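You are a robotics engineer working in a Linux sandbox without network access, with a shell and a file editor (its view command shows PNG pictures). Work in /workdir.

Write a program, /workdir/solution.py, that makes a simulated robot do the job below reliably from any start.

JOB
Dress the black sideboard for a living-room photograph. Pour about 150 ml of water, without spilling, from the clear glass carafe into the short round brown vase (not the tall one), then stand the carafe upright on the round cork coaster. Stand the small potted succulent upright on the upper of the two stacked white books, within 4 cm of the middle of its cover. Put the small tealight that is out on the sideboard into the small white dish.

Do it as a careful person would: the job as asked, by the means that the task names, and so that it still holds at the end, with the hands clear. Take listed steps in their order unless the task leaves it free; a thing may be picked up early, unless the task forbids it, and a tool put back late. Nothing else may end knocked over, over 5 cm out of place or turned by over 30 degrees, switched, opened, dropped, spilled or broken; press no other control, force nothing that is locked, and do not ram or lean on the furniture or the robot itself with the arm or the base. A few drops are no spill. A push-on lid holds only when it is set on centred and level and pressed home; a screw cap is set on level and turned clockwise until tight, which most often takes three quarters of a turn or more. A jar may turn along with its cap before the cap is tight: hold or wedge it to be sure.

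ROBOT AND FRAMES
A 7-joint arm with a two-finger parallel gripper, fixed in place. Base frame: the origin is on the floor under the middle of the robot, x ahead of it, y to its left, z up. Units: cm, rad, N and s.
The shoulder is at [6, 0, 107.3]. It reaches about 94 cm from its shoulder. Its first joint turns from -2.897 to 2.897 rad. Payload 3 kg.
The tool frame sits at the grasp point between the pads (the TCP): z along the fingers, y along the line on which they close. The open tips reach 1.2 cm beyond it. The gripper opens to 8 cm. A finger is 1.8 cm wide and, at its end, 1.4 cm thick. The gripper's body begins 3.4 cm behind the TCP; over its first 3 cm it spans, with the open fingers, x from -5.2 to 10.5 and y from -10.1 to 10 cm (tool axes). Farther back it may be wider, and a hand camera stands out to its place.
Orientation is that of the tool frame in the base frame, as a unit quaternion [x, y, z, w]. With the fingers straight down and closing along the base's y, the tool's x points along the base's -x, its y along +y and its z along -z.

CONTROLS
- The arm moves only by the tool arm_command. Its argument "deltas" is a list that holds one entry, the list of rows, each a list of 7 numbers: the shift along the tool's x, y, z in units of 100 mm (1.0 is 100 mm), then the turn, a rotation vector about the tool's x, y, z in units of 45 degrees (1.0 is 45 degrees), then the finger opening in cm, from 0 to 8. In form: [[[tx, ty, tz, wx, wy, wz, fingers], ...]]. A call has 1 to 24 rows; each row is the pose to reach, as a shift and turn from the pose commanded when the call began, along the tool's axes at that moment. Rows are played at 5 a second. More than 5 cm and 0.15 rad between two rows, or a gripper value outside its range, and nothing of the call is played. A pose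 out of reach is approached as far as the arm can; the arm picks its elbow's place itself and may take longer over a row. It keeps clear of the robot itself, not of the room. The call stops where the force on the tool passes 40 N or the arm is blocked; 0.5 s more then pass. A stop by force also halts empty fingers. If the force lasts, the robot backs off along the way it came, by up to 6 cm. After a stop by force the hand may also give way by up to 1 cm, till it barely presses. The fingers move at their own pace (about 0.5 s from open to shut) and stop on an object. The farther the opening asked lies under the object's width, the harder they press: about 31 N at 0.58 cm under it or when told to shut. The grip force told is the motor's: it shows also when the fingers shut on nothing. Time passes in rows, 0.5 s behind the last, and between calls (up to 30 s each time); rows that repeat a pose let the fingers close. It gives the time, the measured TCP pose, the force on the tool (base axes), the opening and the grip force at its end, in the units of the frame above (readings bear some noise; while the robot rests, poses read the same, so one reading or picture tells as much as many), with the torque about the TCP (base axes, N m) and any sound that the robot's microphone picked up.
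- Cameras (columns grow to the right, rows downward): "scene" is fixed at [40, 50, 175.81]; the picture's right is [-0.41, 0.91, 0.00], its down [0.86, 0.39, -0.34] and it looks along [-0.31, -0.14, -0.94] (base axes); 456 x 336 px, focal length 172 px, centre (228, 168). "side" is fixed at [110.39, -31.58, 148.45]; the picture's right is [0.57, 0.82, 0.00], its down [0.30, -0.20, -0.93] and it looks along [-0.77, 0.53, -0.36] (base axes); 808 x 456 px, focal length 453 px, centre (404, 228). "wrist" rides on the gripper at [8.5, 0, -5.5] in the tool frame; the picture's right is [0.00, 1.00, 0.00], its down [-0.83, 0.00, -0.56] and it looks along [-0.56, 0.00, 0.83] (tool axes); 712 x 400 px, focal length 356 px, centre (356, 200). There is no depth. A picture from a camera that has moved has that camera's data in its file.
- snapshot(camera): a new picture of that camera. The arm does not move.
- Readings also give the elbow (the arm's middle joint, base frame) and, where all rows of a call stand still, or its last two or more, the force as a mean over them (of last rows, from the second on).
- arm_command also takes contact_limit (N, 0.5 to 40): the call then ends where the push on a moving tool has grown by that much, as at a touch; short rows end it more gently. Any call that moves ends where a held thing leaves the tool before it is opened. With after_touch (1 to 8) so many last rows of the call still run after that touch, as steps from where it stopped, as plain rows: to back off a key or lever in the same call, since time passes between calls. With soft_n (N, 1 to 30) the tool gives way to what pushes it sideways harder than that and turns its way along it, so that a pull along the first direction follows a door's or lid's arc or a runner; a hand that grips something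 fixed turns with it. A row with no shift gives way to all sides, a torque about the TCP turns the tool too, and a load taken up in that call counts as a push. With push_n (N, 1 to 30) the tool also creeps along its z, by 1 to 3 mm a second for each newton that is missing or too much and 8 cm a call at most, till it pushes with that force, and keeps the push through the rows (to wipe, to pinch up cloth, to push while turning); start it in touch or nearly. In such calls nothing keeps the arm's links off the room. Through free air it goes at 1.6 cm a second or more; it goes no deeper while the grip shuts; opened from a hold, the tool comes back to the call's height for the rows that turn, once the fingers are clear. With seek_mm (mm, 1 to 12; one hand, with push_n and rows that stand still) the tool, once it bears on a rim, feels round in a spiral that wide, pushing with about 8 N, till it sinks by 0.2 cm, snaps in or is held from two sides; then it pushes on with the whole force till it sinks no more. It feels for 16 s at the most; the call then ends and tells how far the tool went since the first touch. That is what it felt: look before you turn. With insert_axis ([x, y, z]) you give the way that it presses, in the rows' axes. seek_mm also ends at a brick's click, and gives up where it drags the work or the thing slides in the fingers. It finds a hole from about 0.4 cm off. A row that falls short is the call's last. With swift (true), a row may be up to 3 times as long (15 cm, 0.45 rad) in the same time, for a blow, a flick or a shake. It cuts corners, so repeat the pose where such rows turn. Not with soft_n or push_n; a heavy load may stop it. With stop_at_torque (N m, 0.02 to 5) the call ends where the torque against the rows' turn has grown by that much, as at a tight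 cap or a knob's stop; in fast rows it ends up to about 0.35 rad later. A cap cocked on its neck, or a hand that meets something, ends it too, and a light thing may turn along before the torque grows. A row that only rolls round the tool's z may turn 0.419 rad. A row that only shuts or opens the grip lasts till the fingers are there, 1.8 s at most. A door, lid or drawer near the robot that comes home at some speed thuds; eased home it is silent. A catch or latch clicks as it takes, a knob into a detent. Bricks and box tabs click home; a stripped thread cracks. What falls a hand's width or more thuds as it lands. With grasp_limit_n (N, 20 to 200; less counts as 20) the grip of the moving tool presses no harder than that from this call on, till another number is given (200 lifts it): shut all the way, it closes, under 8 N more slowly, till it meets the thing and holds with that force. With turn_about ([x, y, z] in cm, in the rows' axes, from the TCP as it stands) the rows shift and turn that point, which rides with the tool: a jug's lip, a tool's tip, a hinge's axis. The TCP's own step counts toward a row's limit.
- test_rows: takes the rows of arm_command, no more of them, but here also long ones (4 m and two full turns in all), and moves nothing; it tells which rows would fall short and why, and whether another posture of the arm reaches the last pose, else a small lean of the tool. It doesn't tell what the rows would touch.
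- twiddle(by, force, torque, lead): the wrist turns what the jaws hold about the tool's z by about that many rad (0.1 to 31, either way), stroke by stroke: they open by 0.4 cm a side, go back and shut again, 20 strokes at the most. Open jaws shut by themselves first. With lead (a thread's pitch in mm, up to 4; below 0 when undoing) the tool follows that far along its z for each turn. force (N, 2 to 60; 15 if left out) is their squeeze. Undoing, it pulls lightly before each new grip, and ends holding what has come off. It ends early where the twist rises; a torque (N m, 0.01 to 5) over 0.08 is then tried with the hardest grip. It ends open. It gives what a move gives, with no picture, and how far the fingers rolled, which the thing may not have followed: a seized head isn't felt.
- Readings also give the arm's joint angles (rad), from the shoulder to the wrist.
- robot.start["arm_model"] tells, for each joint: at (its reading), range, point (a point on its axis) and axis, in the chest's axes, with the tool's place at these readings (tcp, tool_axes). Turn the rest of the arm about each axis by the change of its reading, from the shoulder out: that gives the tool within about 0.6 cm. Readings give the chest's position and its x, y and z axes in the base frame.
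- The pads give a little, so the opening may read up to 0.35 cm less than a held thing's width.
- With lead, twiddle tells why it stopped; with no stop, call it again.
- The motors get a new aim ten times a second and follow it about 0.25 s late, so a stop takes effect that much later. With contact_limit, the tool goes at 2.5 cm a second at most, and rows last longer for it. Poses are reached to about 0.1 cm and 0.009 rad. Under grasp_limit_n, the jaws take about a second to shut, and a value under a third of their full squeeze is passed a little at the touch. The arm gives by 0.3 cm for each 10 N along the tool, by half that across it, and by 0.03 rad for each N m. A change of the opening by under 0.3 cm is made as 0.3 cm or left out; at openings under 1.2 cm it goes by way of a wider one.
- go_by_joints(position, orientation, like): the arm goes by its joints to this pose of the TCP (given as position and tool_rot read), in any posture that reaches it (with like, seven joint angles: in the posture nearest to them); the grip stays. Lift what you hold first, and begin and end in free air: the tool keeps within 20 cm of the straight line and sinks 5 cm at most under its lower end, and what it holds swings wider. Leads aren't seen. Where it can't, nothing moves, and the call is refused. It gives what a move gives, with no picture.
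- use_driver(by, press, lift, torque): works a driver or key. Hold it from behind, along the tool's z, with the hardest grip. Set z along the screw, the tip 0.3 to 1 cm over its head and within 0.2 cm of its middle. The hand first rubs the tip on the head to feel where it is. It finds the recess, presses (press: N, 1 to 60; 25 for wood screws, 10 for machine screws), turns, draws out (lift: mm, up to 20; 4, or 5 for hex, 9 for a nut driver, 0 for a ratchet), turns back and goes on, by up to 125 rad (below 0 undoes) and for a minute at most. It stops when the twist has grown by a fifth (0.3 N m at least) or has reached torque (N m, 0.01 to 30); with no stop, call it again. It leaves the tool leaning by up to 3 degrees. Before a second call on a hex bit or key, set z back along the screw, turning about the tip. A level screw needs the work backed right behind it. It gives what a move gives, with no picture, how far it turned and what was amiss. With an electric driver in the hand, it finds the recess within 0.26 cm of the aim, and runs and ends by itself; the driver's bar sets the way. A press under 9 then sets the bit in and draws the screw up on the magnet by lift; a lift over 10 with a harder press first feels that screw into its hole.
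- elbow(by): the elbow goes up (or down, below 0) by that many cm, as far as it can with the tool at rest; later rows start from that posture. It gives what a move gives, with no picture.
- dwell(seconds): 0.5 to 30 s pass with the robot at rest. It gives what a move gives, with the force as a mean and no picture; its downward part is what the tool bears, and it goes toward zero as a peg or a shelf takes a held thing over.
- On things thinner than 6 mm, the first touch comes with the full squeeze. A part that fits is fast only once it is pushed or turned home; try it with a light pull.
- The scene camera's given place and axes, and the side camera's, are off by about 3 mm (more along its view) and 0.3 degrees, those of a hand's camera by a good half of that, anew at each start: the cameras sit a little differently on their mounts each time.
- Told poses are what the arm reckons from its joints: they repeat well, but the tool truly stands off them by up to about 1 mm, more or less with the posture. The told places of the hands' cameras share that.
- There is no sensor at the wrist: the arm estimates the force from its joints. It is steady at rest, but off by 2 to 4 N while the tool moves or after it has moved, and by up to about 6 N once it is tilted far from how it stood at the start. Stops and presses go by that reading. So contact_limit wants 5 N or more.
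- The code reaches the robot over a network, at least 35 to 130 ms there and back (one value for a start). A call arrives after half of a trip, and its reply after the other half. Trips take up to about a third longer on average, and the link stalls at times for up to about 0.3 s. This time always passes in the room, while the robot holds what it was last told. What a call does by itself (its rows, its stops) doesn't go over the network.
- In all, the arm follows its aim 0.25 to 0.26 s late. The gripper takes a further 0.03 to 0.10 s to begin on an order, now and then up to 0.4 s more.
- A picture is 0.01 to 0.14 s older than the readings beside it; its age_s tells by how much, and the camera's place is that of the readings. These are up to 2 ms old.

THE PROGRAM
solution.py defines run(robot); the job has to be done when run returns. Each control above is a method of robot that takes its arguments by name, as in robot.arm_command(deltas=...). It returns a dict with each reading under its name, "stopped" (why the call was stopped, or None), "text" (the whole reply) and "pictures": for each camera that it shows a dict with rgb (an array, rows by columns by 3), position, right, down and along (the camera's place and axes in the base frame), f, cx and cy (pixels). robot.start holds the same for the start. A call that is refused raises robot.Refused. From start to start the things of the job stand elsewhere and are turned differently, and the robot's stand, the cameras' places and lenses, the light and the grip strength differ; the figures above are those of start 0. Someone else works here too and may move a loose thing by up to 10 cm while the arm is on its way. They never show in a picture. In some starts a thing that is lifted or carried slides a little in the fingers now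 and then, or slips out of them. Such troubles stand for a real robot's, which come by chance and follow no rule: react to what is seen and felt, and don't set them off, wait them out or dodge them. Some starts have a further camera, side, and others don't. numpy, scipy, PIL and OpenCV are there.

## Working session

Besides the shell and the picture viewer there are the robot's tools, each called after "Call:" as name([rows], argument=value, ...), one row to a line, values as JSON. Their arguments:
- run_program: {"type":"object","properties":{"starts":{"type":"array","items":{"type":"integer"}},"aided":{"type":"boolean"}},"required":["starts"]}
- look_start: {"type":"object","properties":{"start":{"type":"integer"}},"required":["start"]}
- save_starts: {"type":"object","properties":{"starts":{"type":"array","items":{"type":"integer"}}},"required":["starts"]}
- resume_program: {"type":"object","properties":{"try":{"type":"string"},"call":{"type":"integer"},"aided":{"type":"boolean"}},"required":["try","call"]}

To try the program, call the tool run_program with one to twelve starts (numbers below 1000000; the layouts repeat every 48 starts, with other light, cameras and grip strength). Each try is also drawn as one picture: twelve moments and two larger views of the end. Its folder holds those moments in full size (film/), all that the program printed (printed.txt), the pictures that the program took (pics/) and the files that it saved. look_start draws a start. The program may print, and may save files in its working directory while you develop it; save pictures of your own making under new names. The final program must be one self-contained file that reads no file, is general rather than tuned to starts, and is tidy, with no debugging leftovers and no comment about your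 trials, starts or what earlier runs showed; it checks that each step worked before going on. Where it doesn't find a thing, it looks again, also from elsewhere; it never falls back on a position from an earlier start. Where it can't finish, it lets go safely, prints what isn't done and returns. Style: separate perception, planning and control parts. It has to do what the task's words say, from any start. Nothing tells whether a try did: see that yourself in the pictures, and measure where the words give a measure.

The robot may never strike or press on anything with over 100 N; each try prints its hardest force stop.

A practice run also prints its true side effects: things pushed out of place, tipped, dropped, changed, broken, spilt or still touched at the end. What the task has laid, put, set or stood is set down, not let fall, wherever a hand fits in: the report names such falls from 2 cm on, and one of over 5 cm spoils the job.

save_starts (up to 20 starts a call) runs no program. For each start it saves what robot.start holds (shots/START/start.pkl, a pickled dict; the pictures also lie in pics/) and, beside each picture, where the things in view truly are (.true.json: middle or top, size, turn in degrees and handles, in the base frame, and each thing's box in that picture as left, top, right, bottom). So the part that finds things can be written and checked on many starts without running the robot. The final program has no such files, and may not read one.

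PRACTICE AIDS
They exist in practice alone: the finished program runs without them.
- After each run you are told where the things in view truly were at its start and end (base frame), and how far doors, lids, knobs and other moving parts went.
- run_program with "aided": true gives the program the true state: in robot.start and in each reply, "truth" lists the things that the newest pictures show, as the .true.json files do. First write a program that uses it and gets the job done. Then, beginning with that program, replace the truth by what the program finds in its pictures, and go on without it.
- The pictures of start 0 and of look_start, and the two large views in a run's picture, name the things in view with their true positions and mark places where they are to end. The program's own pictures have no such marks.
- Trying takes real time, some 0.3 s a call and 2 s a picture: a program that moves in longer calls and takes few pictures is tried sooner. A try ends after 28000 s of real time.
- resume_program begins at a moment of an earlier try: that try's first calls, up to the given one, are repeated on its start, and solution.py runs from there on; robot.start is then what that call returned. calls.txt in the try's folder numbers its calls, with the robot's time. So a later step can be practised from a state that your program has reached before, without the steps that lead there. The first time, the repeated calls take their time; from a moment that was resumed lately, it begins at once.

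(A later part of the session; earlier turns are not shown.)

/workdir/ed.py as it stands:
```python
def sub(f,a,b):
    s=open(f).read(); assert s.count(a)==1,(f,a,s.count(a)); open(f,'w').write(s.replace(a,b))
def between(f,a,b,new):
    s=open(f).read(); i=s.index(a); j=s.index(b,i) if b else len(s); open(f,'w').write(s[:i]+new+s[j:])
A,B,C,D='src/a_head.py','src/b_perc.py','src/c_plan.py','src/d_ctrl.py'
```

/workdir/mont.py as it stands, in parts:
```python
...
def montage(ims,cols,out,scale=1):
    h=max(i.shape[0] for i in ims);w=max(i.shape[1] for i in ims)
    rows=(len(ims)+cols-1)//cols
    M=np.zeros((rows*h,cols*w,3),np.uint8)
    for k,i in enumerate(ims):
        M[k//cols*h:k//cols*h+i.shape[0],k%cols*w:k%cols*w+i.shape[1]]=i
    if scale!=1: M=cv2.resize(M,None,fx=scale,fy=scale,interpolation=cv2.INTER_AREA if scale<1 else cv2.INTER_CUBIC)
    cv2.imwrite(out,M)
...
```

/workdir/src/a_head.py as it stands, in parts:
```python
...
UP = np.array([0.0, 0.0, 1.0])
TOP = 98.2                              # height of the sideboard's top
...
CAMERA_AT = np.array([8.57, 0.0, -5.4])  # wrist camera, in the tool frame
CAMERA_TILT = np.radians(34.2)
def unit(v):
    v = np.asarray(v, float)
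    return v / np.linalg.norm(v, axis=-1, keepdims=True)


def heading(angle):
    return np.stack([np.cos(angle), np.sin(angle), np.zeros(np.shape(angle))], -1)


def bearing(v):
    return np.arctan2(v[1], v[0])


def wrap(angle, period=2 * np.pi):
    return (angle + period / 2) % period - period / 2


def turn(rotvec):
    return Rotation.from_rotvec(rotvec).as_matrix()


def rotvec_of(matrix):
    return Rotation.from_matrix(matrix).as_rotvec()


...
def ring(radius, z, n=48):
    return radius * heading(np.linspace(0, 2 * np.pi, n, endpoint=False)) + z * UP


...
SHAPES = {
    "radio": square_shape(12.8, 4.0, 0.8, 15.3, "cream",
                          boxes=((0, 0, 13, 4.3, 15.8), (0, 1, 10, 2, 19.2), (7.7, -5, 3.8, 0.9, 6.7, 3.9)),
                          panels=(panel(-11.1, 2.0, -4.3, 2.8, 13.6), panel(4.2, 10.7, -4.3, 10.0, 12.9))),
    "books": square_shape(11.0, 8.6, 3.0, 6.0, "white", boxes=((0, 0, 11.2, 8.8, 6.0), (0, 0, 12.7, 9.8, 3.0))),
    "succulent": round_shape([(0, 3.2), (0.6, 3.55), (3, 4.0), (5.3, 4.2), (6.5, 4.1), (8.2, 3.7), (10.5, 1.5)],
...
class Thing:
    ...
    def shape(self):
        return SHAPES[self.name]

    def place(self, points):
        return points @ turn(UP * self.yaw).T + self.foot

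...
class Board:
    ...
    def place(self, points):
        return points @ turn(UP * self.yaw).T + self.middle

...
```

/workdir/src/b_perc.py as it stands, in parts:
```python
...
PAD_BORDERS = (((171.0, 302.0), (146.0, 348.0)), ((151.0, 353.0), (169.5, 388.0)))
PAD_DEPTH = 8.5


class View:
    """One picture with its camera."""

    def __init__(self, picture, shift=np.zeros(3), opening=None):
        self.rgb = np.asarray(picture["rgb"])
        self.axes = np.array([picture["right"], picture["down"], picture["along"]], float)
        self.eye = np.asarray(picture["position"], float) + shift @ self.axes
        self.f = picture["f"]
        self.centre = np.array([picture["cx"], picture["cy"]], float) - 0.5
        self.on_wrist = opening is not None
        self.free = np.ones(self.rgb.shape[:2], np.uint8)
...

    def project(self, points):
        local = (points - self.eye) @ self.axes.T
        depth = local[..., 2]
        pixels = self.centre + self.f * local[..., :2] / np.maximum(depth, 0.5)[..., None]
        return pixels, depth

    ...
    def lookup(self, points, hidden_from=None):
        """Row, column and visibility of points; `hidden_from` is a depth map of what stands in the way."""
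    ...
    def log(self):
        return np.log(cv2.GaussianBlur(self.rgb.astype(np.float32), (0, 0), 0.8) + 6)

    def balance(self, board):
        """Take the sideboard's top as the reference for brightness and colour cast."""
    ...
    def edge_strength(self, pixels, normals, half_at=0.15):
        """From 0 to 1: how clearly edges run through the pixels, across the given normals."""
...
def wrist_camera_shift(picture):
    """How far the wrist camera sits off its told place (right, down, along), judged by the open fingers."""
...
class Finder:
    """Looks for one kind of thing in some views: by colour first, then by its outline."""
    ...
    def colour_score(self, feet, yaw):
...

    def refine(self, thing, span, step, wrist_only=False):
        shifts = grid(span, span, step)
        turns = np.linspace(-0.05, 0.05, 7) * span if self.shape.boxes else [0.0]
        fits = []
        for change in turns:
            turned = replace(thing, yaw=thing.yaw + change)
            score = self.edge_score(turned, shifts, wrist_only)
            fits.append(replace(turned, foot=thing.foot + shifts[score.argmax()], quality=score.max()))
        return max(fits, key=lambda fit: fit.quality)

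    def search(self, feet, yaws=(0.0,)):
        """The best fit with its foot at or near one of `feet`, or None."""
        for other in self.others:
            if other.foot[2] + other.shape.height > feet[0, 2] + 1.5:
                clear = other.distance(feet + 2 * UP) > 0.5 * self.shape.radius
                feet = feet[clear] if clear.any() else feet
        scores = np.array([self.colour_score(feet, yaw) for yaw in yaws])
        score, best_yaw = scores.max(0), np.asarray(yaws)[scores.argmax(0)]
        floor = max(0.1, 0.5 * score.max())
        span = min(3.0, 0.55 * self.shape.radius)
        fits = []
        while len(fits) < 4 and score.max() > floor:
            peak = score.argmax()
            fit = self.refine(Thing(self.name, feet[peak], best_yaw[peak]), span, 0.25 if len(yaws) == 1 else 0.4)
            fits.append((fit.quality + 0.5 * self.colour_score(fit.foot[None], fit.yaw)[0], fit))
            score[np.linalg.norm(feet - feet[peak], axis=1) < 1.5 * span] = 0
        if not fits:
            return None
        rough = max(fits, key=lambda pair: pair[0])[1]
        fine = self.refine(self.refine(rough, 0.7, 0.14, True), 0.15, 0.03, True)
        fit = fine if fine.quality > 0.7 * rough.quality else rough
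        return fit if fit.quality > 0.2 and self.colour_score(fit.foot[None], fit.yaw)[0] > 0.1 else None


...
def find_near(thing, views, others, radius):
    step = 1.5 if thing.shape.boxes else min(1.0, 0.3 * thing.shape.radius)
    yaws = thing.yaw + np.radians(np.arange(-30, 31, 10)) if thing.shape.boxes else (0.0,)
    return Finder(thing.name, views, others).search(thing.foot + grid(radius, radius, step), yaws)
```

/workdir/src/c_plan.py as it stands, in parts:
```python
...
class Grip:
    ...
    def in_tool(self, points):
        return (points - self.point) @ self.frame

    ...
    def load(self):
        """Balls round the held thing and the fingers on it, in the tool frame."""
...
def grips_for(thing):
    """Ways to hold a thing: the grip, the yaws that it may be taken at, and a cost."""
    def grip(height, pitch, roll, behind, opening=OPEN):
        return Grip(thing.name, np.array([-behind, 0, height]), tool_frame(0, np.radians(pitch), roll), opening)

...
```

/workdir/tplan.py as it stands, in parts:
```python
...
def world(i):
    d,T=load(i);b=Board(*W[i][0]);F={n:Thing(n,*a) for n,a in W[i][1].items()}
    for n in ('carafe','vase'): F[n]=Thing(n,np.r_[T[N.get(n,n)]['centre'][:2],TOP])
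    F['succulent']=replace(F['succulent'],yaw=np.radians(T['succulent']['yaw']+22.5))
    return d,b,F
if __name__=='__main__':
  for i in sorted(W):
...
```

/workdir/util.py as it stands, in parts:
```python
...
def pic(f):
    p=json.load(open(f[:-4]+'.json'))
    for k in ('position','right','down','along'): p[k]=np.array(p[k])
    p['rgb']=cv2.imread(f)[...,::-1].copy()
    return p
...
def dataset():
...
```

View /workdir/v/a.jpg

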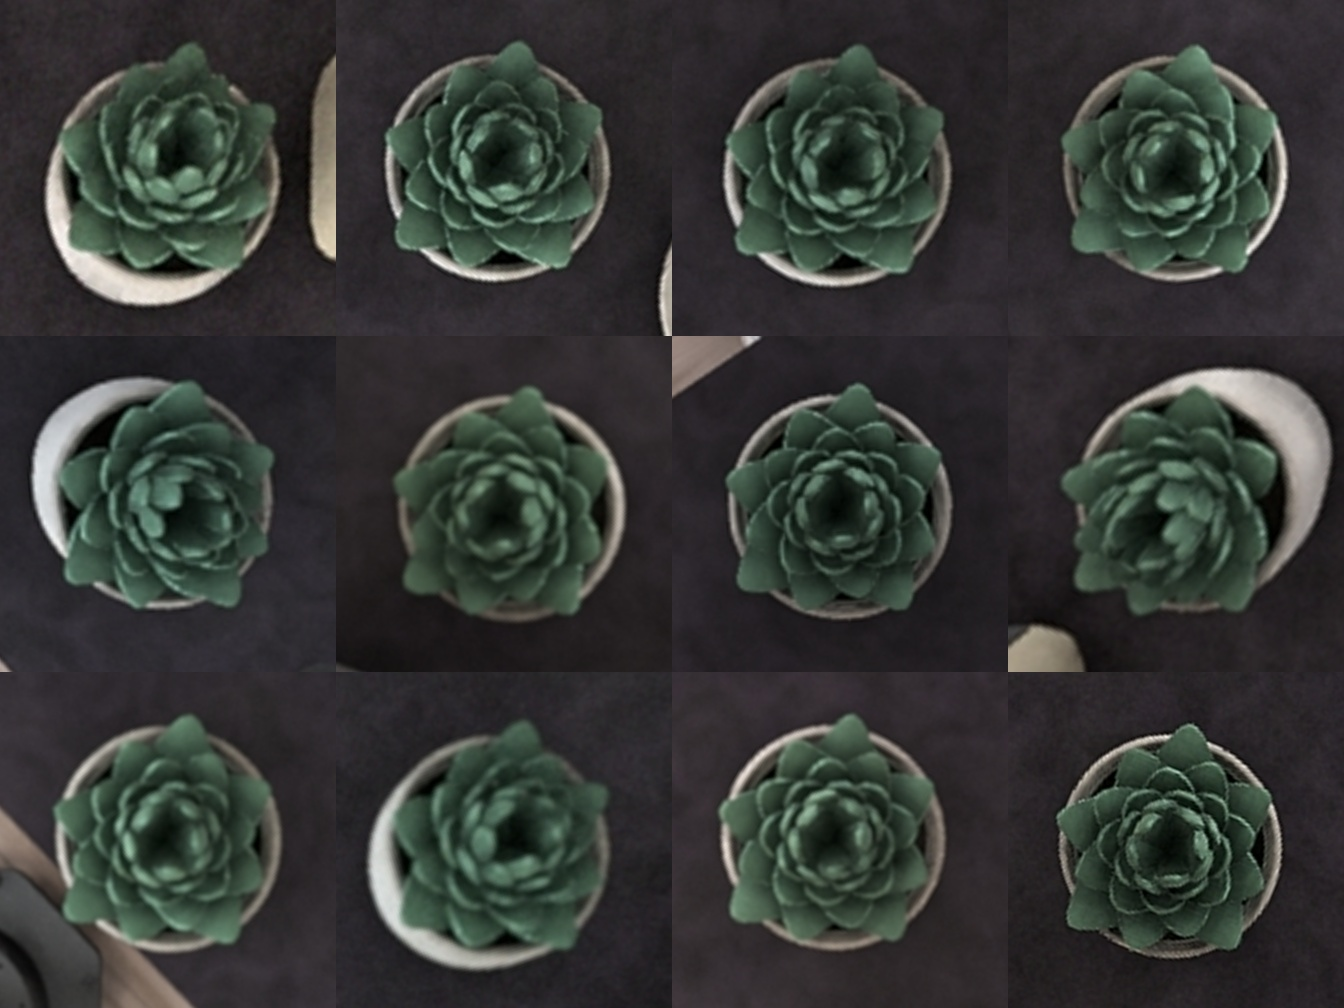

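```bash
cd /workdir && cat >> src/b_perc.py <<'E'


def find_moved(thing, views, others):
    """Where a thing is now, if the views show clearly that it has left its place; otherwise None."""
    finder = Finder(thing.name, views, others)
    if finder.visibility(thing) < 0.6:
        return None
    stayed = finder.refine(thing, 1.0, 0.2)
    if stayed.quality > 0.6 and finder.merit(stayed) > 0.85:
        return None
    new = find_near(thing, views, others, 12)
    moved = new and np.linalg.norm(new.foot - thing.foot) > 2 and finder.merit(new) > finder.merit(stayed) + 0.2
    return new if moved else None


def align_with_leaves(succulent, views):
    """The succulent with its yaw across a narrow side of the rosette, judged by the outline of its leaves."""
    degrees, radii = np.arange(360), np.arange(3.0, 4.7, 0.1)[:, None]
    pattern = np.max([length - 0.055 * np.abs(wrap(degrees - angle, 360)) for angle, length in OUTER_LEAVES], 0) > radii
    pattern = pattern - pattern.mean(1, keepdims=True)
    points = succulent.foot + radii[..., None] * heading(np.radians(degrees)) + 7.2 * UP
    score = np.zeros(360)
    for view in views:
        row, col, seen = view.lookup(points)
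        red, green, _ = np.moveaxis(view.log[row, col] - view.reference, -1, 0)
        leaf = np.clip((green - red - 0.15) / 0.15, 0, 1)
        leaf = (leaf - (leaf * seen).sum(1, keepdims=True) / (seen.sum(1, keepdims=True) + 1)) * seen
        spectrum = (np.fft.rfft(leaf) * np.fft.rfft(pattern).conj()).sum(0)
        spectrum[:3] = 0
        sight = view.eye - succulent.foot
        score += np.fft.irfft(spectrum) * unit(sight)[2] ** 4 * view.f / np.linalg.norm(sight)
    return replace(succulent, yaw=np.radians(score.argmax()))


def fit_held_carafe(view, position, frame, grip, random):
    """The grip as it really is, from the carafe's rim in the wrist picture; None if the rim is not there."""
    height, radius = SHAPES["carafe"].profile[-1]
    waist = grip.point[2] * UP
    rim = ring(radius, height, 90) - waist
    origin, axes = position + frame @ grip.in_tool(waist), frame @ grip.frame.T
    likely = np.array([0.5, 0.06, 0.7, 0.04, 0.09])  # shifts along x, y and z, and turns about x and y

    def score(changes, level):
        turns = turn(np.column_stack([changes[:, 3:], np.zeros(len(changes))]))
        points = origin + (rim @ turns.transpose(0, 2, 1) + changes[:, None, :3]) @ axes.T
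        pixels = level.project(points)[0]
        normals = unit(np.roll(pixels, 1, 1) - np.roll(pixels, -1, 1))[..., ::-1] * [1, -1]
        within = ((pixels > 0) & (pixels < level.free.shape[::-1])).all(2)
        fit = (level.edge_strength(pixels, normals) * within).sum(1) / (0.7 * within.sum(1) + 0.3 * len(rim))
        return fit - 0.003 * ((changes / likely) ** 2).sum(1)

    changes = random.normal(0, likely, (6000, 5))
    for level in map(view.reduced, (8, 6, 4, 3, 2, 1)):
        for _ in range(4):
            best = changes[np.argsort(-score(changes, level))[:80]]
            first, second, third = best[random.integers(len(best), size=(3, 1200))]
            changes = np.vstack([best, first + random.uniform(0, 1.2, (1200, 1)) * (second - third)])
    if score(best[:1], view)[0] < 0.25:
        return None
    shift, turned = best[0, :3], turn(np.r_[best[0, 3:], 0])
    return replace(grip, point=waist + (grip.point - waist - shift) @ turned, frame=turned.T @ grip.frame)


class PourGauge:
    """Estimates the water poured. The arm weighs well only between two moves, so a flow model bridges the moves."""
    COUNT = 30000

    def __init__(self, time, random):
        self.time, self.random = time, random
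        self.excess = random.uniform(-750, 0, self.COUNT)  # ml above what the tilted carafe can hold
        self.per_degree = random.normal(28, 2.5, self.COUNT)
        self.ease = random.lognormal(np.log(0.045), 0.25, self.COUNT)  # the flow is ease * excess ** 1.5
        self.total = np.zeros(self.COUNT)
        self.residuals = []

    def outflow(self, seconds):
        excess = np.maximum(self.excess, 1e-9)
        return excess - (excess ** -0.5 + self.ease * seconds / 2) ** -2

    def advance(self, time):
        out = self.outflow(max(time - self.time, 0))
        self.time, self.total, self.excess = time, self.total + out, self.excess - out

    def weights(self):
        misfit = np.var(self.residuals, axis=0) * len(self.residuals) / 1.8 ** 2
        weights = np.exp((misfit.min() - misfit) / 2)
        return weights / weights.sum()

    def weighed(self, time, upward_force):
        self.advance(time)
        self.residuals.append(upward_force / 0.00981 - self.total)

    def tilted(self, time, degrees):
        self.advance(time)
        pick = self.random.choice(self.COUNT, self.COUNT, p=self.weights())
        self.per_degree = self.per_degree[pick] + self.random.normal(0, 0.7, self.COUNT)
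        self.ease = self.ease[pick] * self.random.lognormal(0, 0.05, self.COUNT)
        self.excess = self.excess[pick] + degrees * self.per_degree + 6 * self.random.standard_t(3, self.COUNT)
        self.total, self.residuals = self.total[pick], []

    def poured(self, seconds_ahead=0.0):
        """Millilitres poured by now, or by some time later if the tilt stays."""
        return self.weights() @ (self.total + self.outflow(seconds_ahead))
E
python3 - <<'E'
from ed import *
sub(B,'PAD_DEPTH = 8.5\n','''PAD_DEPTH = 8.5
# The succulent's outer leaves: degrees from a narrow side of the rosette, and length.
OUTER_LEAVES = ((6.5, 4.15), (58.5, 4.45), (92.5, 3.55), (144.5, 4.1), (196.5, 4.45), (229.5, 3.7), (281.5, 4.25),
                (315.5, 3.6))
''')
sub(B,'''    def project(self, points):''','''    def reduced(self, factor):
        small = cv2.resize(self.rgb, None, fx=1 / factor, fy=1 / factor, interpolation=cv2.INTER_AREA)
        cx, cy = (self.centre + 0.5) / factor
        return View(dict(zip(("right", "down", "along"), self.axes), rgb=small, position=self.eye,
                         f=self.f / factor, cx=cx, cy=cy))

    def project(self, points):''')
sub(B,'''    def refine(self, thing, span''','''    def visibility(self, thing):
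        """The share of the thing that the best view shows."""
        spots = thing.place(self.shape.inside)
        return max(view.lookup(spots, hidden)[2].mean() for view, hidden in zip(self.views, self.hidden))

    def merit(self, fit):
        return fit.quality + 0.5 * self.colour_score(fit.foot[None], fit.yaw)[0]

    def refine(self, thing, span''')
sub(B,'''            fit = self.refine(Thing(self.name, feet[peak], best_yaw[peak]), span, 0.25 if len(yaws) == 1 else 0.4)
            fits.append((fit.quality + 0.5 * self.colour_score(fit.foot[None], fit.yaw)[0], fit))
''','''            fits.append(self.refine(Thing(self.name, feet[peak], best_yaw[peak]), span, 0.4 if yaws[1:] else 0.25))
''')
sub(B,'rough = max(fits, key=lambda pair: pair[0])[1]','rough = max(fits, key=self.merit)')
sub(B,'0.4 if yaws[1:] else 0.25))','step))')
sub(B,'        span = min(3.0, 0.55 * self.shape.radius)\n','        span, step = min(3.0, 0.55 * self.shape.radius), 0.4 if self.shape.boxes else min(0.25, self.shape.radius / 20)\n')
sub(B,'fit.quality > 0.2 and','fit.quality > 0.3 and')
E
cat > t8.py <<'E'
from tplan import *
for i,P,T in dataset():
    if i<50: continue
    d,b,F=world(i%48);Wp=[p for p in P if p['cam']=='wrist'];sh=wrist_camera_shift(Wp[0]);V=[View(p,sh,8.) for p in Wp];[v.balance(b) for v in V]
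    print(i,[round(wrap(np.degrees(align_with_leaves(F['succulent'],vs).yaw)-T['succulent']['yaw']-22.5,360),1) for vs in (V[1:2],V[2:6],V)],end=' ')
print()
for r in ('008_start25','008_start73','006_start25'):
    P=[(f,pic(f)) for f in sorted(glob.glob(f'runs/{r}/pics/*wrist.png'))];sh=wrist_camera_shift(P[0][1]);d,T=load(25)
    g=grips_for(Thing('carafe',0))[0][0]
    for f,p in P[1:]:
        v=View(p,sh,7.);c,s=np.cos(CAMERA_TILT),np.sin(CAMERA_TILT)
        R=v.axes.T@np.array([[0,1,0],[-c,0,-s],[-s,0,c]]);pos=p['position']-R@CAMERA_AT
        o=''
        for k in range(3):
            t0=time.time();h=fit_held_carafe(v,pos,R,g,rng)
            if h is None: o+=' None';break
            o+=f' {h.point*10} {np.degrees(rotvec_of(g.frame@h.frame.T))[:2]} tilt {np.degrees(np.arccos((R@h.frame.T)[2,2])):.1f}'
        print(f[5:-4],o,f'{time.time()-t0:.1f}s')
E
export OMP_NUM_THREADS=1 OPENBLAS_NUM_THREADS=1; python3 t8.py; grep -v '^real' runs/008_start25/printed.txt | cut -c1-60
```

```text
101 [np.float64(-0.5), np.float64(-0.5), np.float64(-0.5)] 104 [np.float64(-1.5), np.float64(-0.5), np.float64(-1.5)] 106 [np.float64(-0.5), np.float64(-0.5), np.float64(-0.5)] 111 [np.float64(-0.5), np.float64(-1.5), np.float64(-1.5)] 114 [np.float64(-1.5), np.float64(-0.5), np.float64(-1.5)] 115 [np.float64(-1.5), np.float64(-139.5), np.float64(-139.5)] 117 [np.float64(-0.5), np.float64(-1.5), np.float64(-0.5)] 120 [np.float64(-139.5), np.float64(-138.5), np.float64(-138.5)] 128 [np.float64(-1.5), np.float64(-1.5), np.float64(-1.5)] 131 [np.float64(-0.5), np.float64(0.5), np.float64(-0.5)] 96 [np.float64(-1.5), np.float64(-1.5), np.float64(-1.5)] 97 [np.float64(-0.5), np.float64(-1.5), np.float64(-1.5)] 
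008_start25/pics/003_wrist  None 0.6s
008_start25/pics/006_wrist  None 0.6s
008_start25/pics/009_wrist  [ -4.7   0.2 198.9] [-1.6  0.6] tilt 1.6 [ -4.5   0.1 198.8] [-1.6  0.6] tilt 1.6 [ -4.7   0.1 198.9] [-1.5  0.5] tilt 1.5 0.6s
008_start25/pics/019_wrist  [ -3.5  -0.8 202.6] [3.3 0.9] tilt 83.4 [ -3.8  -0.7 202.5] [3.9 1.1] tilt 82.8 [ -3.7  -0.7 202.5] [3.9 1.1] tilt 82.8 0.6s
008_start25/pics/044_wrist  [ -4.9  -0.3 202.8] [4.2 1.2] tilt 82.9 [ -4.   -0.7 202.1] [3.4 1.9] tilt 83.7 [ -3.9  -0.8 202.3] [3.6 1.8] tilt 83.5 0.6s
008_start25/pics/047_wrist  [ -4.1  -0.6 202.4] [4.1 1.6] tilt 87.8 [ -4.4  -0.6 202.9] [3.4 0.2] tilt 88.6 [ -4.3  -0.6 202.4] [3.7 1.5] tilt 88.3 0.6s
008_start25/pics/067_wrist  [ -4.6  -0.7 202.6] [3.4 1.5] tilt 88.8 [ -4.   -0.6 202.3] [3.3 1.7] tilt 88.9 [ -4.4  -0.8 202.6] [3.4 1.6] tilt 88.9 0.6s
008_start25/pics/074_wrist  [ -4.3  -0.3 198.9] [-0.4  1.2] tilt 1.4 [ -4.2  -0.3 199. ] [-0.5  1.4] tilt 1.6 [ -4.2  -0.4 199. ] [-0.4  1.3] tilt 1.5 0.6s
008_start25/pics/077_wrist  [ -3.1  -2.3 200.2] [0.2 0.5] tilt nan [ -1.3  -1.9 200.2] [-1.4  1.4] tilt 2.0 [ -2.8  -2.2 200. ] [0.3 0.5] tilt nan 0.6s
008_start25/pics/079_wrist  [ -9.9  -1.7 198.7] [-1.8  0.2] tilt 1.8 [-10.1  -2.  198.7] [-1.5  0.1] tilt 1.5 [-10.   -2.1 198.6] [-1.2  0.1] tilt 1.3 0.7s
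008_start25/pics/081_wrist  [-20.9  -2.1 198.4] [-0.   0.2] tilt 0.3 [-20.1  -1.7 198.1] [0.5 0.5] tilt 0.6 [-20.2  -1.7 198.2] [0.4 0.4] tilt 0.5 0.7s
008_start25/pics/083_wrist  [-36.1  -2.3 197.3] [1.  1.8] tilt 1.9 [-39.1  -2.7 198.5] [0.8 0.8] tilt 0.8 [-39.   -2.7 198.5] [0.8 0.9] tilt 0.9 0.7s
008_start25/pics/085_wrist  None 0.7s
008_start73/pics/003_wrist  None 0.6s
008_start73/pics/006_wrist  None 0.6s
008_start73/pics/009_wrist  [ -5.    0.  198.8] [-0.6 -1. ] tilt 1.1 [ -5.6   0.2 199. ] [-0.4 -1.5] tilt 1.5 [ -5.8   0.1 199.1] [-0.4 -1.5] tilt 1.5 0.6s
008_start73/pics/020_wrist  [ -5.1  -0.3 199. ] [ 2.4 -7.2] tilt 84.6 [ -5.3  -0.4 199.2] [ 2.5 -7.7] tilt 84.4 [ -5.5  -0.5 198.7] [ 1.2 -6. ] tilt 85.7 0.7s
008_start73/pics/045_wrist  [ -5.5  -0.4 199.3] [ 2.5 -8. ] tilt 84.4 [ -5.6  -0.5 198.8] [ 1.3 -6. ] tilt 85.6 [ -6.   -0.5 199. ] [ 2.1 -6.1] tilt 84.8 0.8s
008_start73/pics/047_wrist  [ -6.   -0.4 198.9] [ 2.1 -6.1] tilt 89.6 [ -6.3  -0.4 199.1] [ 2.2 -6.2] tilt 89.5 [ -6.4  -0.4 199.1] [ 2.2 -6.3] tilt 89.5 0.8s
008_start73/pics/067_wrist  [ -6.   -0.5 198.9] [ 2.1 -6. ] tilt 89.8 [ -6.3  -0.4 199.2] [ 2.1 -6.3] tilt 89.8 [ -6.3  -0.4 199.1] [ 2.  -6.2] tilt 89.8 0.8s
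008_start73/pics/074_wrist  [ -5.   -0.1 200. ] [-0.3 -3.6] tilt 3.8 [ -5.1  -0.4 200. ] [ 0.5 -3.9] tilt 4.1 [ -5.1   0.1 199.9] [-0.5 -3.7] tilt 3.9 0.7s
008_start73/pics/077_wrist  [-14.1  -2.6 201. ] [-1.6  0.8] tilt 1.4 [-13.9  -2.9 200.6] [-1.1  0.8] tilt 0.9 [-14.8  -2.8 201. ] [-1.3  0.1] tilt 1.0 0.7s
008_start73/pics/079_wrist  [-25.   -2.4 197.5] [-0.3  1. ] tilt 0.8 [-25.7  -2.2 197.6] [0.5 0.7] tilt 0.8 [-25.3  -2.1 197.6] [0.6 0.9] tilt 1.1 0.6s
008_start73/pics/081_wrist  [-34.8  -2.5 197.1] [0.2 1.1] tilt 1.0 [-37.2  -1.2 198.2] [-0.7  0.6] tilt 0.7 [-36.8  -0.9 198.3] [-1.   0.6] tilt 0.9 0.7s
008_start73/pics/083_wrist  [ -3.2   0.6 211.6] [ 4.7 -3.2] tilt 5.9 [ -3.5   1.2 211.9] [ 3.9 -3.8] tilt 5.7 [ -2.9   0.5 211.3] [ 4.3 -2.7] tilt 5.3 0.7s
008_start73/pics/086_wrist  None 0.8s
006_start25/pics/006_wrist  [ -4.4   0.2 230.3] [ 0.1 -6.8] tilt 83.2 [ -4.5   0.2 230.3] [ 0.  -6.7] tilt 83.2 [ -4.6   0.4 230.2] [-0.8 -3.6] tilt 86.3 0.8s
006_start25/pics/015_wrist  [ -8.3   0.5 224. ] [ -0.1 -12. ] tilt 78.0 [ -8.4   0.3 223.8] [ -0.6 -11.7] tilt 78.4 [ -5.6   0.1 221. ] [-0.  -9.6] tilt 80.5 0.7s
006_start25/pics/025_wrist  None 0.8s
006_start25/pics/034_wrist  [-26.7   0.1 225.3] [ 0.2 -0.1] tilt 90.1 [-23.7  -0.4 224.6] [0.1 1.5] tilt 91.7 [-25.5   0.  225.2] [-0.1  1.9] tilt 92.1 0.8s
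006_start25/pics/042_wrist  None 0.8s
006_start25/pics/044_wrist  [ -5.3   0.1 198.6] [-1.2  0.4] tilt 1.4 [ -6.2  -0.6 199.1] [-1.  -0.5] tilt 1.2 [ -5.4   0.  198.5] [-1.2  0.2] tilt 1.4 0.8s
006_start25/pics/048_wrist  [ -6.1  -0.6 199.3] [-1.  -0.5] tilt 1.1 [ -6.3  -0.6 199.2] [-1.  -0.5] tilt 1.1 [ -6.4  -0.3 199.3] [-1.3 -0.5] tilt 1.4 0.7s
006_start25/pics/053_wrist  [ -6.1   0.3 199.1] [-1.9 -0.4] tilt 2.1 [ -5.4   0.4 198.9] [-1.9 -0. ] tilt 2.1 [ -5.2   0.3 198.8] [-1.1 -0.2] tilt 1.2 0.7s
006_start25/pics/062_wrist  [ -6.6   0.1 197.5] [-0.   1.4] tilt 60.1 [ -7.    0.4 197.6] [-0.3  1.2] tilt 60.4 [ -7.1   0.4 197.5] [-0.2  1.1] tilt 60.3 0.7s
006_start25/pics/064_wrist  [ -8.    0.  197.7] [0.1 1.7] tilt 65.7 [ -8.4  -0.  197.8] [0.1 1.6] tilt 65.7 [ -8.1   0.  197.7] [0.1 1.7] tilt 65.7 0.8s
006_start25/pics/070_wrist  [ -8.1   0.4 197.8] [1.1 1.4] tilt 70.9 [ -8.2   0.2 197.8] [1.1 1.4] tilt 71.0 [ -8.2   0.4 197.8] [1.  1.4] tilt 71.1 0.7s
006_start25/pics/076_wrist  [ -8.4   0.4 198. ] [1.  1.3] tilt 75.3 [ -8.3   0.3 197.9] [1.1 1.4] tilt 75.2 [ -8.2   0.3 197.9] [1.1 1.4] tilt 75.2 0.7s
006_start25/pics/082_wrist  [ -7.6   0.2 197.6] [0.2 1.8] tilt 78.8 [ -7.7   0.3 197.7] [-0.   1.9] tilt 79.0 [ -7.9   0.3 197.7] [-0.1  1.8] tilt 79.0 0.6s
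006_start25/pics/088_wrist  [ -7.9   0.1 198. ] [0.9 1. ] tilt 81.2 [ -8.5   0.6 197.9] [-0.4  1.4] tilt 82.6 [ -8.1   0.4 197.8] [-0.3  1.7] tilt 82.4 0.6s
006_start25/pics/094_wrist  [ -8.6  -0.  197.9] [0.2 1.5] tilt 84.6 [ -8.2   0.1 197.8] [0.  1.7] tilt 84.8 [ -8.3   0.1 197.9] [0.1 1.7] tilt 84.7 0.6s
006_start25/pics/100_wrist  [ -7.9   0.1 197.7] [0.1 1.9] tilt 88.0 [ -7.7   0.1 197.6] [-0.  2.] tilt 88.1 [ -8.3   0.1 197.8] [0.1 1.7] tilt 88.0 0.6s
006_start25/pics/106_wrist  [ -7.9   0.  197.8] [0.  1.8] tilt 90.9 [ -7.2   0.2 197.7] [0.9 2. ] tilt 90.1 [ -7.8   0.1 197.5] [0.3 1.8] tilt 90.6 0.6s
    [43.1, -0.4, 110.8] 174.0 0
    [46.6, 54.5, 106.7] -176.0 0
    [43.1, -0.4, 110.8] 174.0 0
    [43.1, -0.4, 110.8] 174.0 0
at t 9.3 p [ 42.96  -0.76 118.22] F [0.6, 1.8, 1.5] M [-0.21
shut t 10.8 p [ 42.99  -0.78 118.22] F [0.6, 1.8, 1.7] M [-0
    [43.1, -0.4, 110.8] 174.0 0
    [60.3, 49.3, 121.1] -138.0 83
    [60.3, 49.3, 121.2] -136.0 84
    [60.0, 49.3, 122.3] -118.0 89
    [60.0, 49.3, 122.3] -117.0 89
down t 81.3 p [ 42.93  -0.79 118.33] F [1.5, 2.2, -3.0] M [-
    [42.9, -0.5, 110.9] 173.0 1
open t 82.9 p [ 42.91  -0.84 118.33] F [0.5, 0.7, 4.0] M [-0
    [42.8, -0.6, 110.8] 173.0 0
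back 1 t 83.7 p [ 42.62  -1.66 118.17] F [0.8, 0.7, 3.1] M [
    [42.7, -0.6, 110.8] 173.0 0
back 2 t 84.7 p [ 42.23  -2.62 118.15] F [-0.2, 1.2, 2.0] M 
    [42.7, -0.6, 110.8] 173.0 0
back 4 t 85.7 p [ 41.62  -4.56 118.22] F [1.5, 1.0, 2.4] M [
    [42.7, -0.6, 110.8] 173.0 0
back 22 t 87.7 p [ 35.48 -21.45 118.13] F [1.1, 2.2, -0.2] M
    [42.7, -0.6, 110.8] 173.0 0/workdir/t8.py:17: RuntimeWarning: invalid value encountered in arccos
  o+=f' {h.point*10} {np.degrees(rotvec_of(g.frame@h.frame.T))[:2]} tilt {np.degrees(np.arccos((R@h.frame.T)[2,2])):.1f}'
```

```bash
cd /workdir && cat > t9.py <<'E'
from tplan import *
deg,rad=np.arange(360),np.arange(2.5,4.9,0.05)[:,None];S=[]
for i,P,T in dataset():
    if i in (104,106,111,115,117,128,96,97):
        d,b,F=world(i%48);Wp=[p for p in P if p['cam']=='wrist'];sh=wrist_camera_shift(Wp[0]);v=View(Wp[1],sh,8.);v.balance(b)
        pts=np.r_[T['succulent']['centre'][:2],TOP+7.2]+rad[...,None]*heading(np.radians(deg+T['succulent']['yaw']+22.5))
        row,col,_=v.lookup(pts);L=v.log[row,col]-v.reference;S.append(np.clip((L[...,1]-L[...,0]-.15)/.15,0,1))
M=np.mean(S,0);r=2.5+M.sum(0)*.05;print((r[::5]*10).round())
x0=np.r_[np.ravel(OUTER_LEAVES),.055,3.0]
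f=lambda x:np.maximum(np.max([l-x[-2]*np.abs(wrap(deg-a,360)) for a,l in x[:-2].reshape(-1,2)],0),x[-1])
from scipy.optimize import least_squares
x=least_squares(lambda x:f(x)-r,x0).x;print(x.round(3).tolist(),np.std(f(x)-r))
for r in ('008_start25','008_start73'):
    log=pickle.load(open(f'runs/{r}/flow.pkl','rb'));g=PourGauge(log[0][2]-1,rng);tilt=76;o=''
    for tag,s,t,mf,F_,M_,_ in log:
        if s==0: g.tilted(t-0.65,tag-tilt);tilt=tag;o+=' |'
        else: g.weighed(t-0.25,mf[2]);o+=f' {t:.1f}:{mf[2]/.00981:.0f}:{g.poured():.0f}'
    print(o,g.weights()@g.ease,g.weights()@g.per_degree)
E
python3 t9.py; grep -n dwell runs/008_start25/calls.txt | head -3
```

```text
[38. 41. 39. 36. 34. 33. 34. 35. 35. 37. 41. 45. 45. 43. 38. 35. 35. 37. 38. 37. 36. 34. 33. 33. 34. 34. 36. 38. 42. 43. 39. 37. 35. 34. 36. 37. 37. 40. 45. 47. 46. 41. 37. 36. 37. 39. 39. 37. 35. 33. 33. 34. 35. 36.
 38. 43. 44. 42. 38. 36. 34. 35. 36. 36. 35. 34. 32. 32. 32. 33. 34. 36.]
[5.745, 4.145, 58.241, 4.523, 90.634, 3.965, 143.229, 4.332, 194.994, 4.694, 227.618, 4.075, 279.798, 4.429, 313.044, 3.834, 0.054, 3.344] 0.08369065211623386
 23.5:-723:0 24.6:-724:0 25.6:-723:0 | 28.2:-704:34 29.2:-704:0 30.3:-705:0 31.3:-703:0 32.4:-698:2 33.4:-700:3 34.5:-699:7 35.5:-701:5 36.5:-699:7 37.6:-698:9 38.6:-697:10 39.7:-696:11 40.7:-695:12 41.8:-692:14 42.8:-691:16 43.8:-687:18 44.9:-683:20 45.9:-685:21 47.0:-681:23 48.0:-680:28 | 50.5:-595:75 51.5:-563:133 52.6:-544:150 53.6:-535:156 54.7:-528:162 55.7:-521:167 56.8:-514:173 57.8:-513:176 58.9:-511:180 59.9:-512:184 60.9:-510:187 62.0:-512:190 63.0:-511:189 64.1:-508:189 65.1:-507:189 66.2:-506:190 0.036979282810699836 34.43776724314261
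 23.2:-1162:0 24.2:-1164:0 25.3:-1164:0 | 28.5:-1187:35 29.6:-1186:0 30.6:-1186:0 31.7:-1183:0 32.7:-1185:0 33.8:-1185:0 34.8:-1186:0 35.9:-1183:0 36.9:-1183:0 38.0:-1185:0 39.0:-1186:0 40.1:-1187:0 41.1:-1189:0 42.1:-1187:0 43.2:-1190:0 44.2:-1192:0 45.3:-1193:0 46.4:-1192:0 47.4:-1192:0 48.5:-1191:0 | 51.0:-1139:10 52.0:-1113:97 53.1:-1098:115 54.1:-1085:126 55.2:-1080:134 56.2:-1071:137 57.3:-1066:138 58.3:-1066:144 59.4:-1062:147 60.4:-1061:150 61.5:-1060:153 62.5:-1059:156 63.6:-1058:158 64.6:-1057:159 65.7:-1056:160 66.7:-1053:159 0.03745624030111577 31.60283887791624
12:12 23.5 s dwell
13:13 24.6 s dwell
14:14 25.6 s dwell
```

```bash
cd /workdir && python3 - <<'E'
from ed import *
between(B,'OUTER_LEAVES = ','\n\nclass View','''OUTER_LEAVES = ((6, 4.15), (58, 4.5), (91, 3.95), (143, 4.35), (195, 4.7), (228, 4.05), (280, 4.45), (313, 3.85))
''')
sub(B,'np.arange(3.0, 4.7, 0.1)','np.arange(3.45, 4.7, 0.08)')
E
python3 t8.py 2>&1 | head -1 | sed 's/np.float64//g'
cat > level.py <<'E'
from tplan import *
def level(p,sh,c,z0=TOP,half=50):
    v=View(p,sh,8.);t=Finder('carafe',[v],[]);th=t.refine(t.refine(Thing('carafe',np.r_[c[:2],z0]),1.6,.1),.15,.03)
    a=bearing(v.eye-th.foot)+np.radians(np.arange(-half,half,.5));z=np.arange(9,-1,-1/40)
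    q=v.project(th.foot+5.4*heading(a)+z[:,None,None]*UP)[0].astype(np.float32)
    im=cv2.remap(np.ascontiguousarray(v.rgb[...,::-1]),q[...,0],q[...,1],cv2.INTER_CUBIC)
    g=np.median(np.gradient(cv2.GaussianBlur(im.astype(np.float32).mean(2),(0,0),2),axis=0),1)
    pk=[(round(float(z[k]),2),round(float(g[k]),1)) for k in range(1,len(z)-1) if abs(g[k])>.25 and abs(g[k])>=max(abs(g[k-1]),abs(g[k+1]))]
    im=np.uint8(np.clip((im-np.percentile(im,2))*255./(np.percentile(im,98)-np.percentile(im,2)),0,255))
    for h in range(9): cv2.putText(im,f'-{h}',(0,(9-h)*40+4),0,.4,(0,0,255))
    return im,pk
if __name__=='__main__':
    ims=[]
    for r,items in (('008_start25',(('003',[43.1,-.4]),('085',[42.7,-.6]))),('008_start73',(('003',[43.1,0]),('086',[43.2,1.1])))):
        sh=wrist_camera_shift(pic(f'runs/{r}/pics/000_wrist.png'))
        for n,c in items:
            im,pk=level(pic(f'runs/{r}/pics/{n}_wrist.png'),sh,np.array(c));ims.append(im);print(r,n,pk)
    montage(ims,4,'v/a.jpg',1.3)
E
python3 level.py
```

```text
/workdir/t8.py:17: RuntimeWarning: invalid value encountered in arccos
008_start25 003 [(5.8, -0.5), (5.57, 4.1), (5.37, -0.4), (1.35, 1.0), (1.1, -6.8), (0.7, 2.2), (0.47, -5.8), (0.22, 0.6)]
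008_start25 085 [(3.82, -0.4), (3.57, 3.1), (3.35, -0.4), (1.32, 0.9), (1.1, -5.8), (0.8, 0.9), (0.67, 1.4), (0.45, -4.3), (0.22, 0.4)]
008_start73 003 [(4.77, 1.6), (1.05, -3.0), (0.42, -1.4)]
008_start73 086 [(3.2, 1.7), (1.02, -3.3), (0.37, -1.4)]
```

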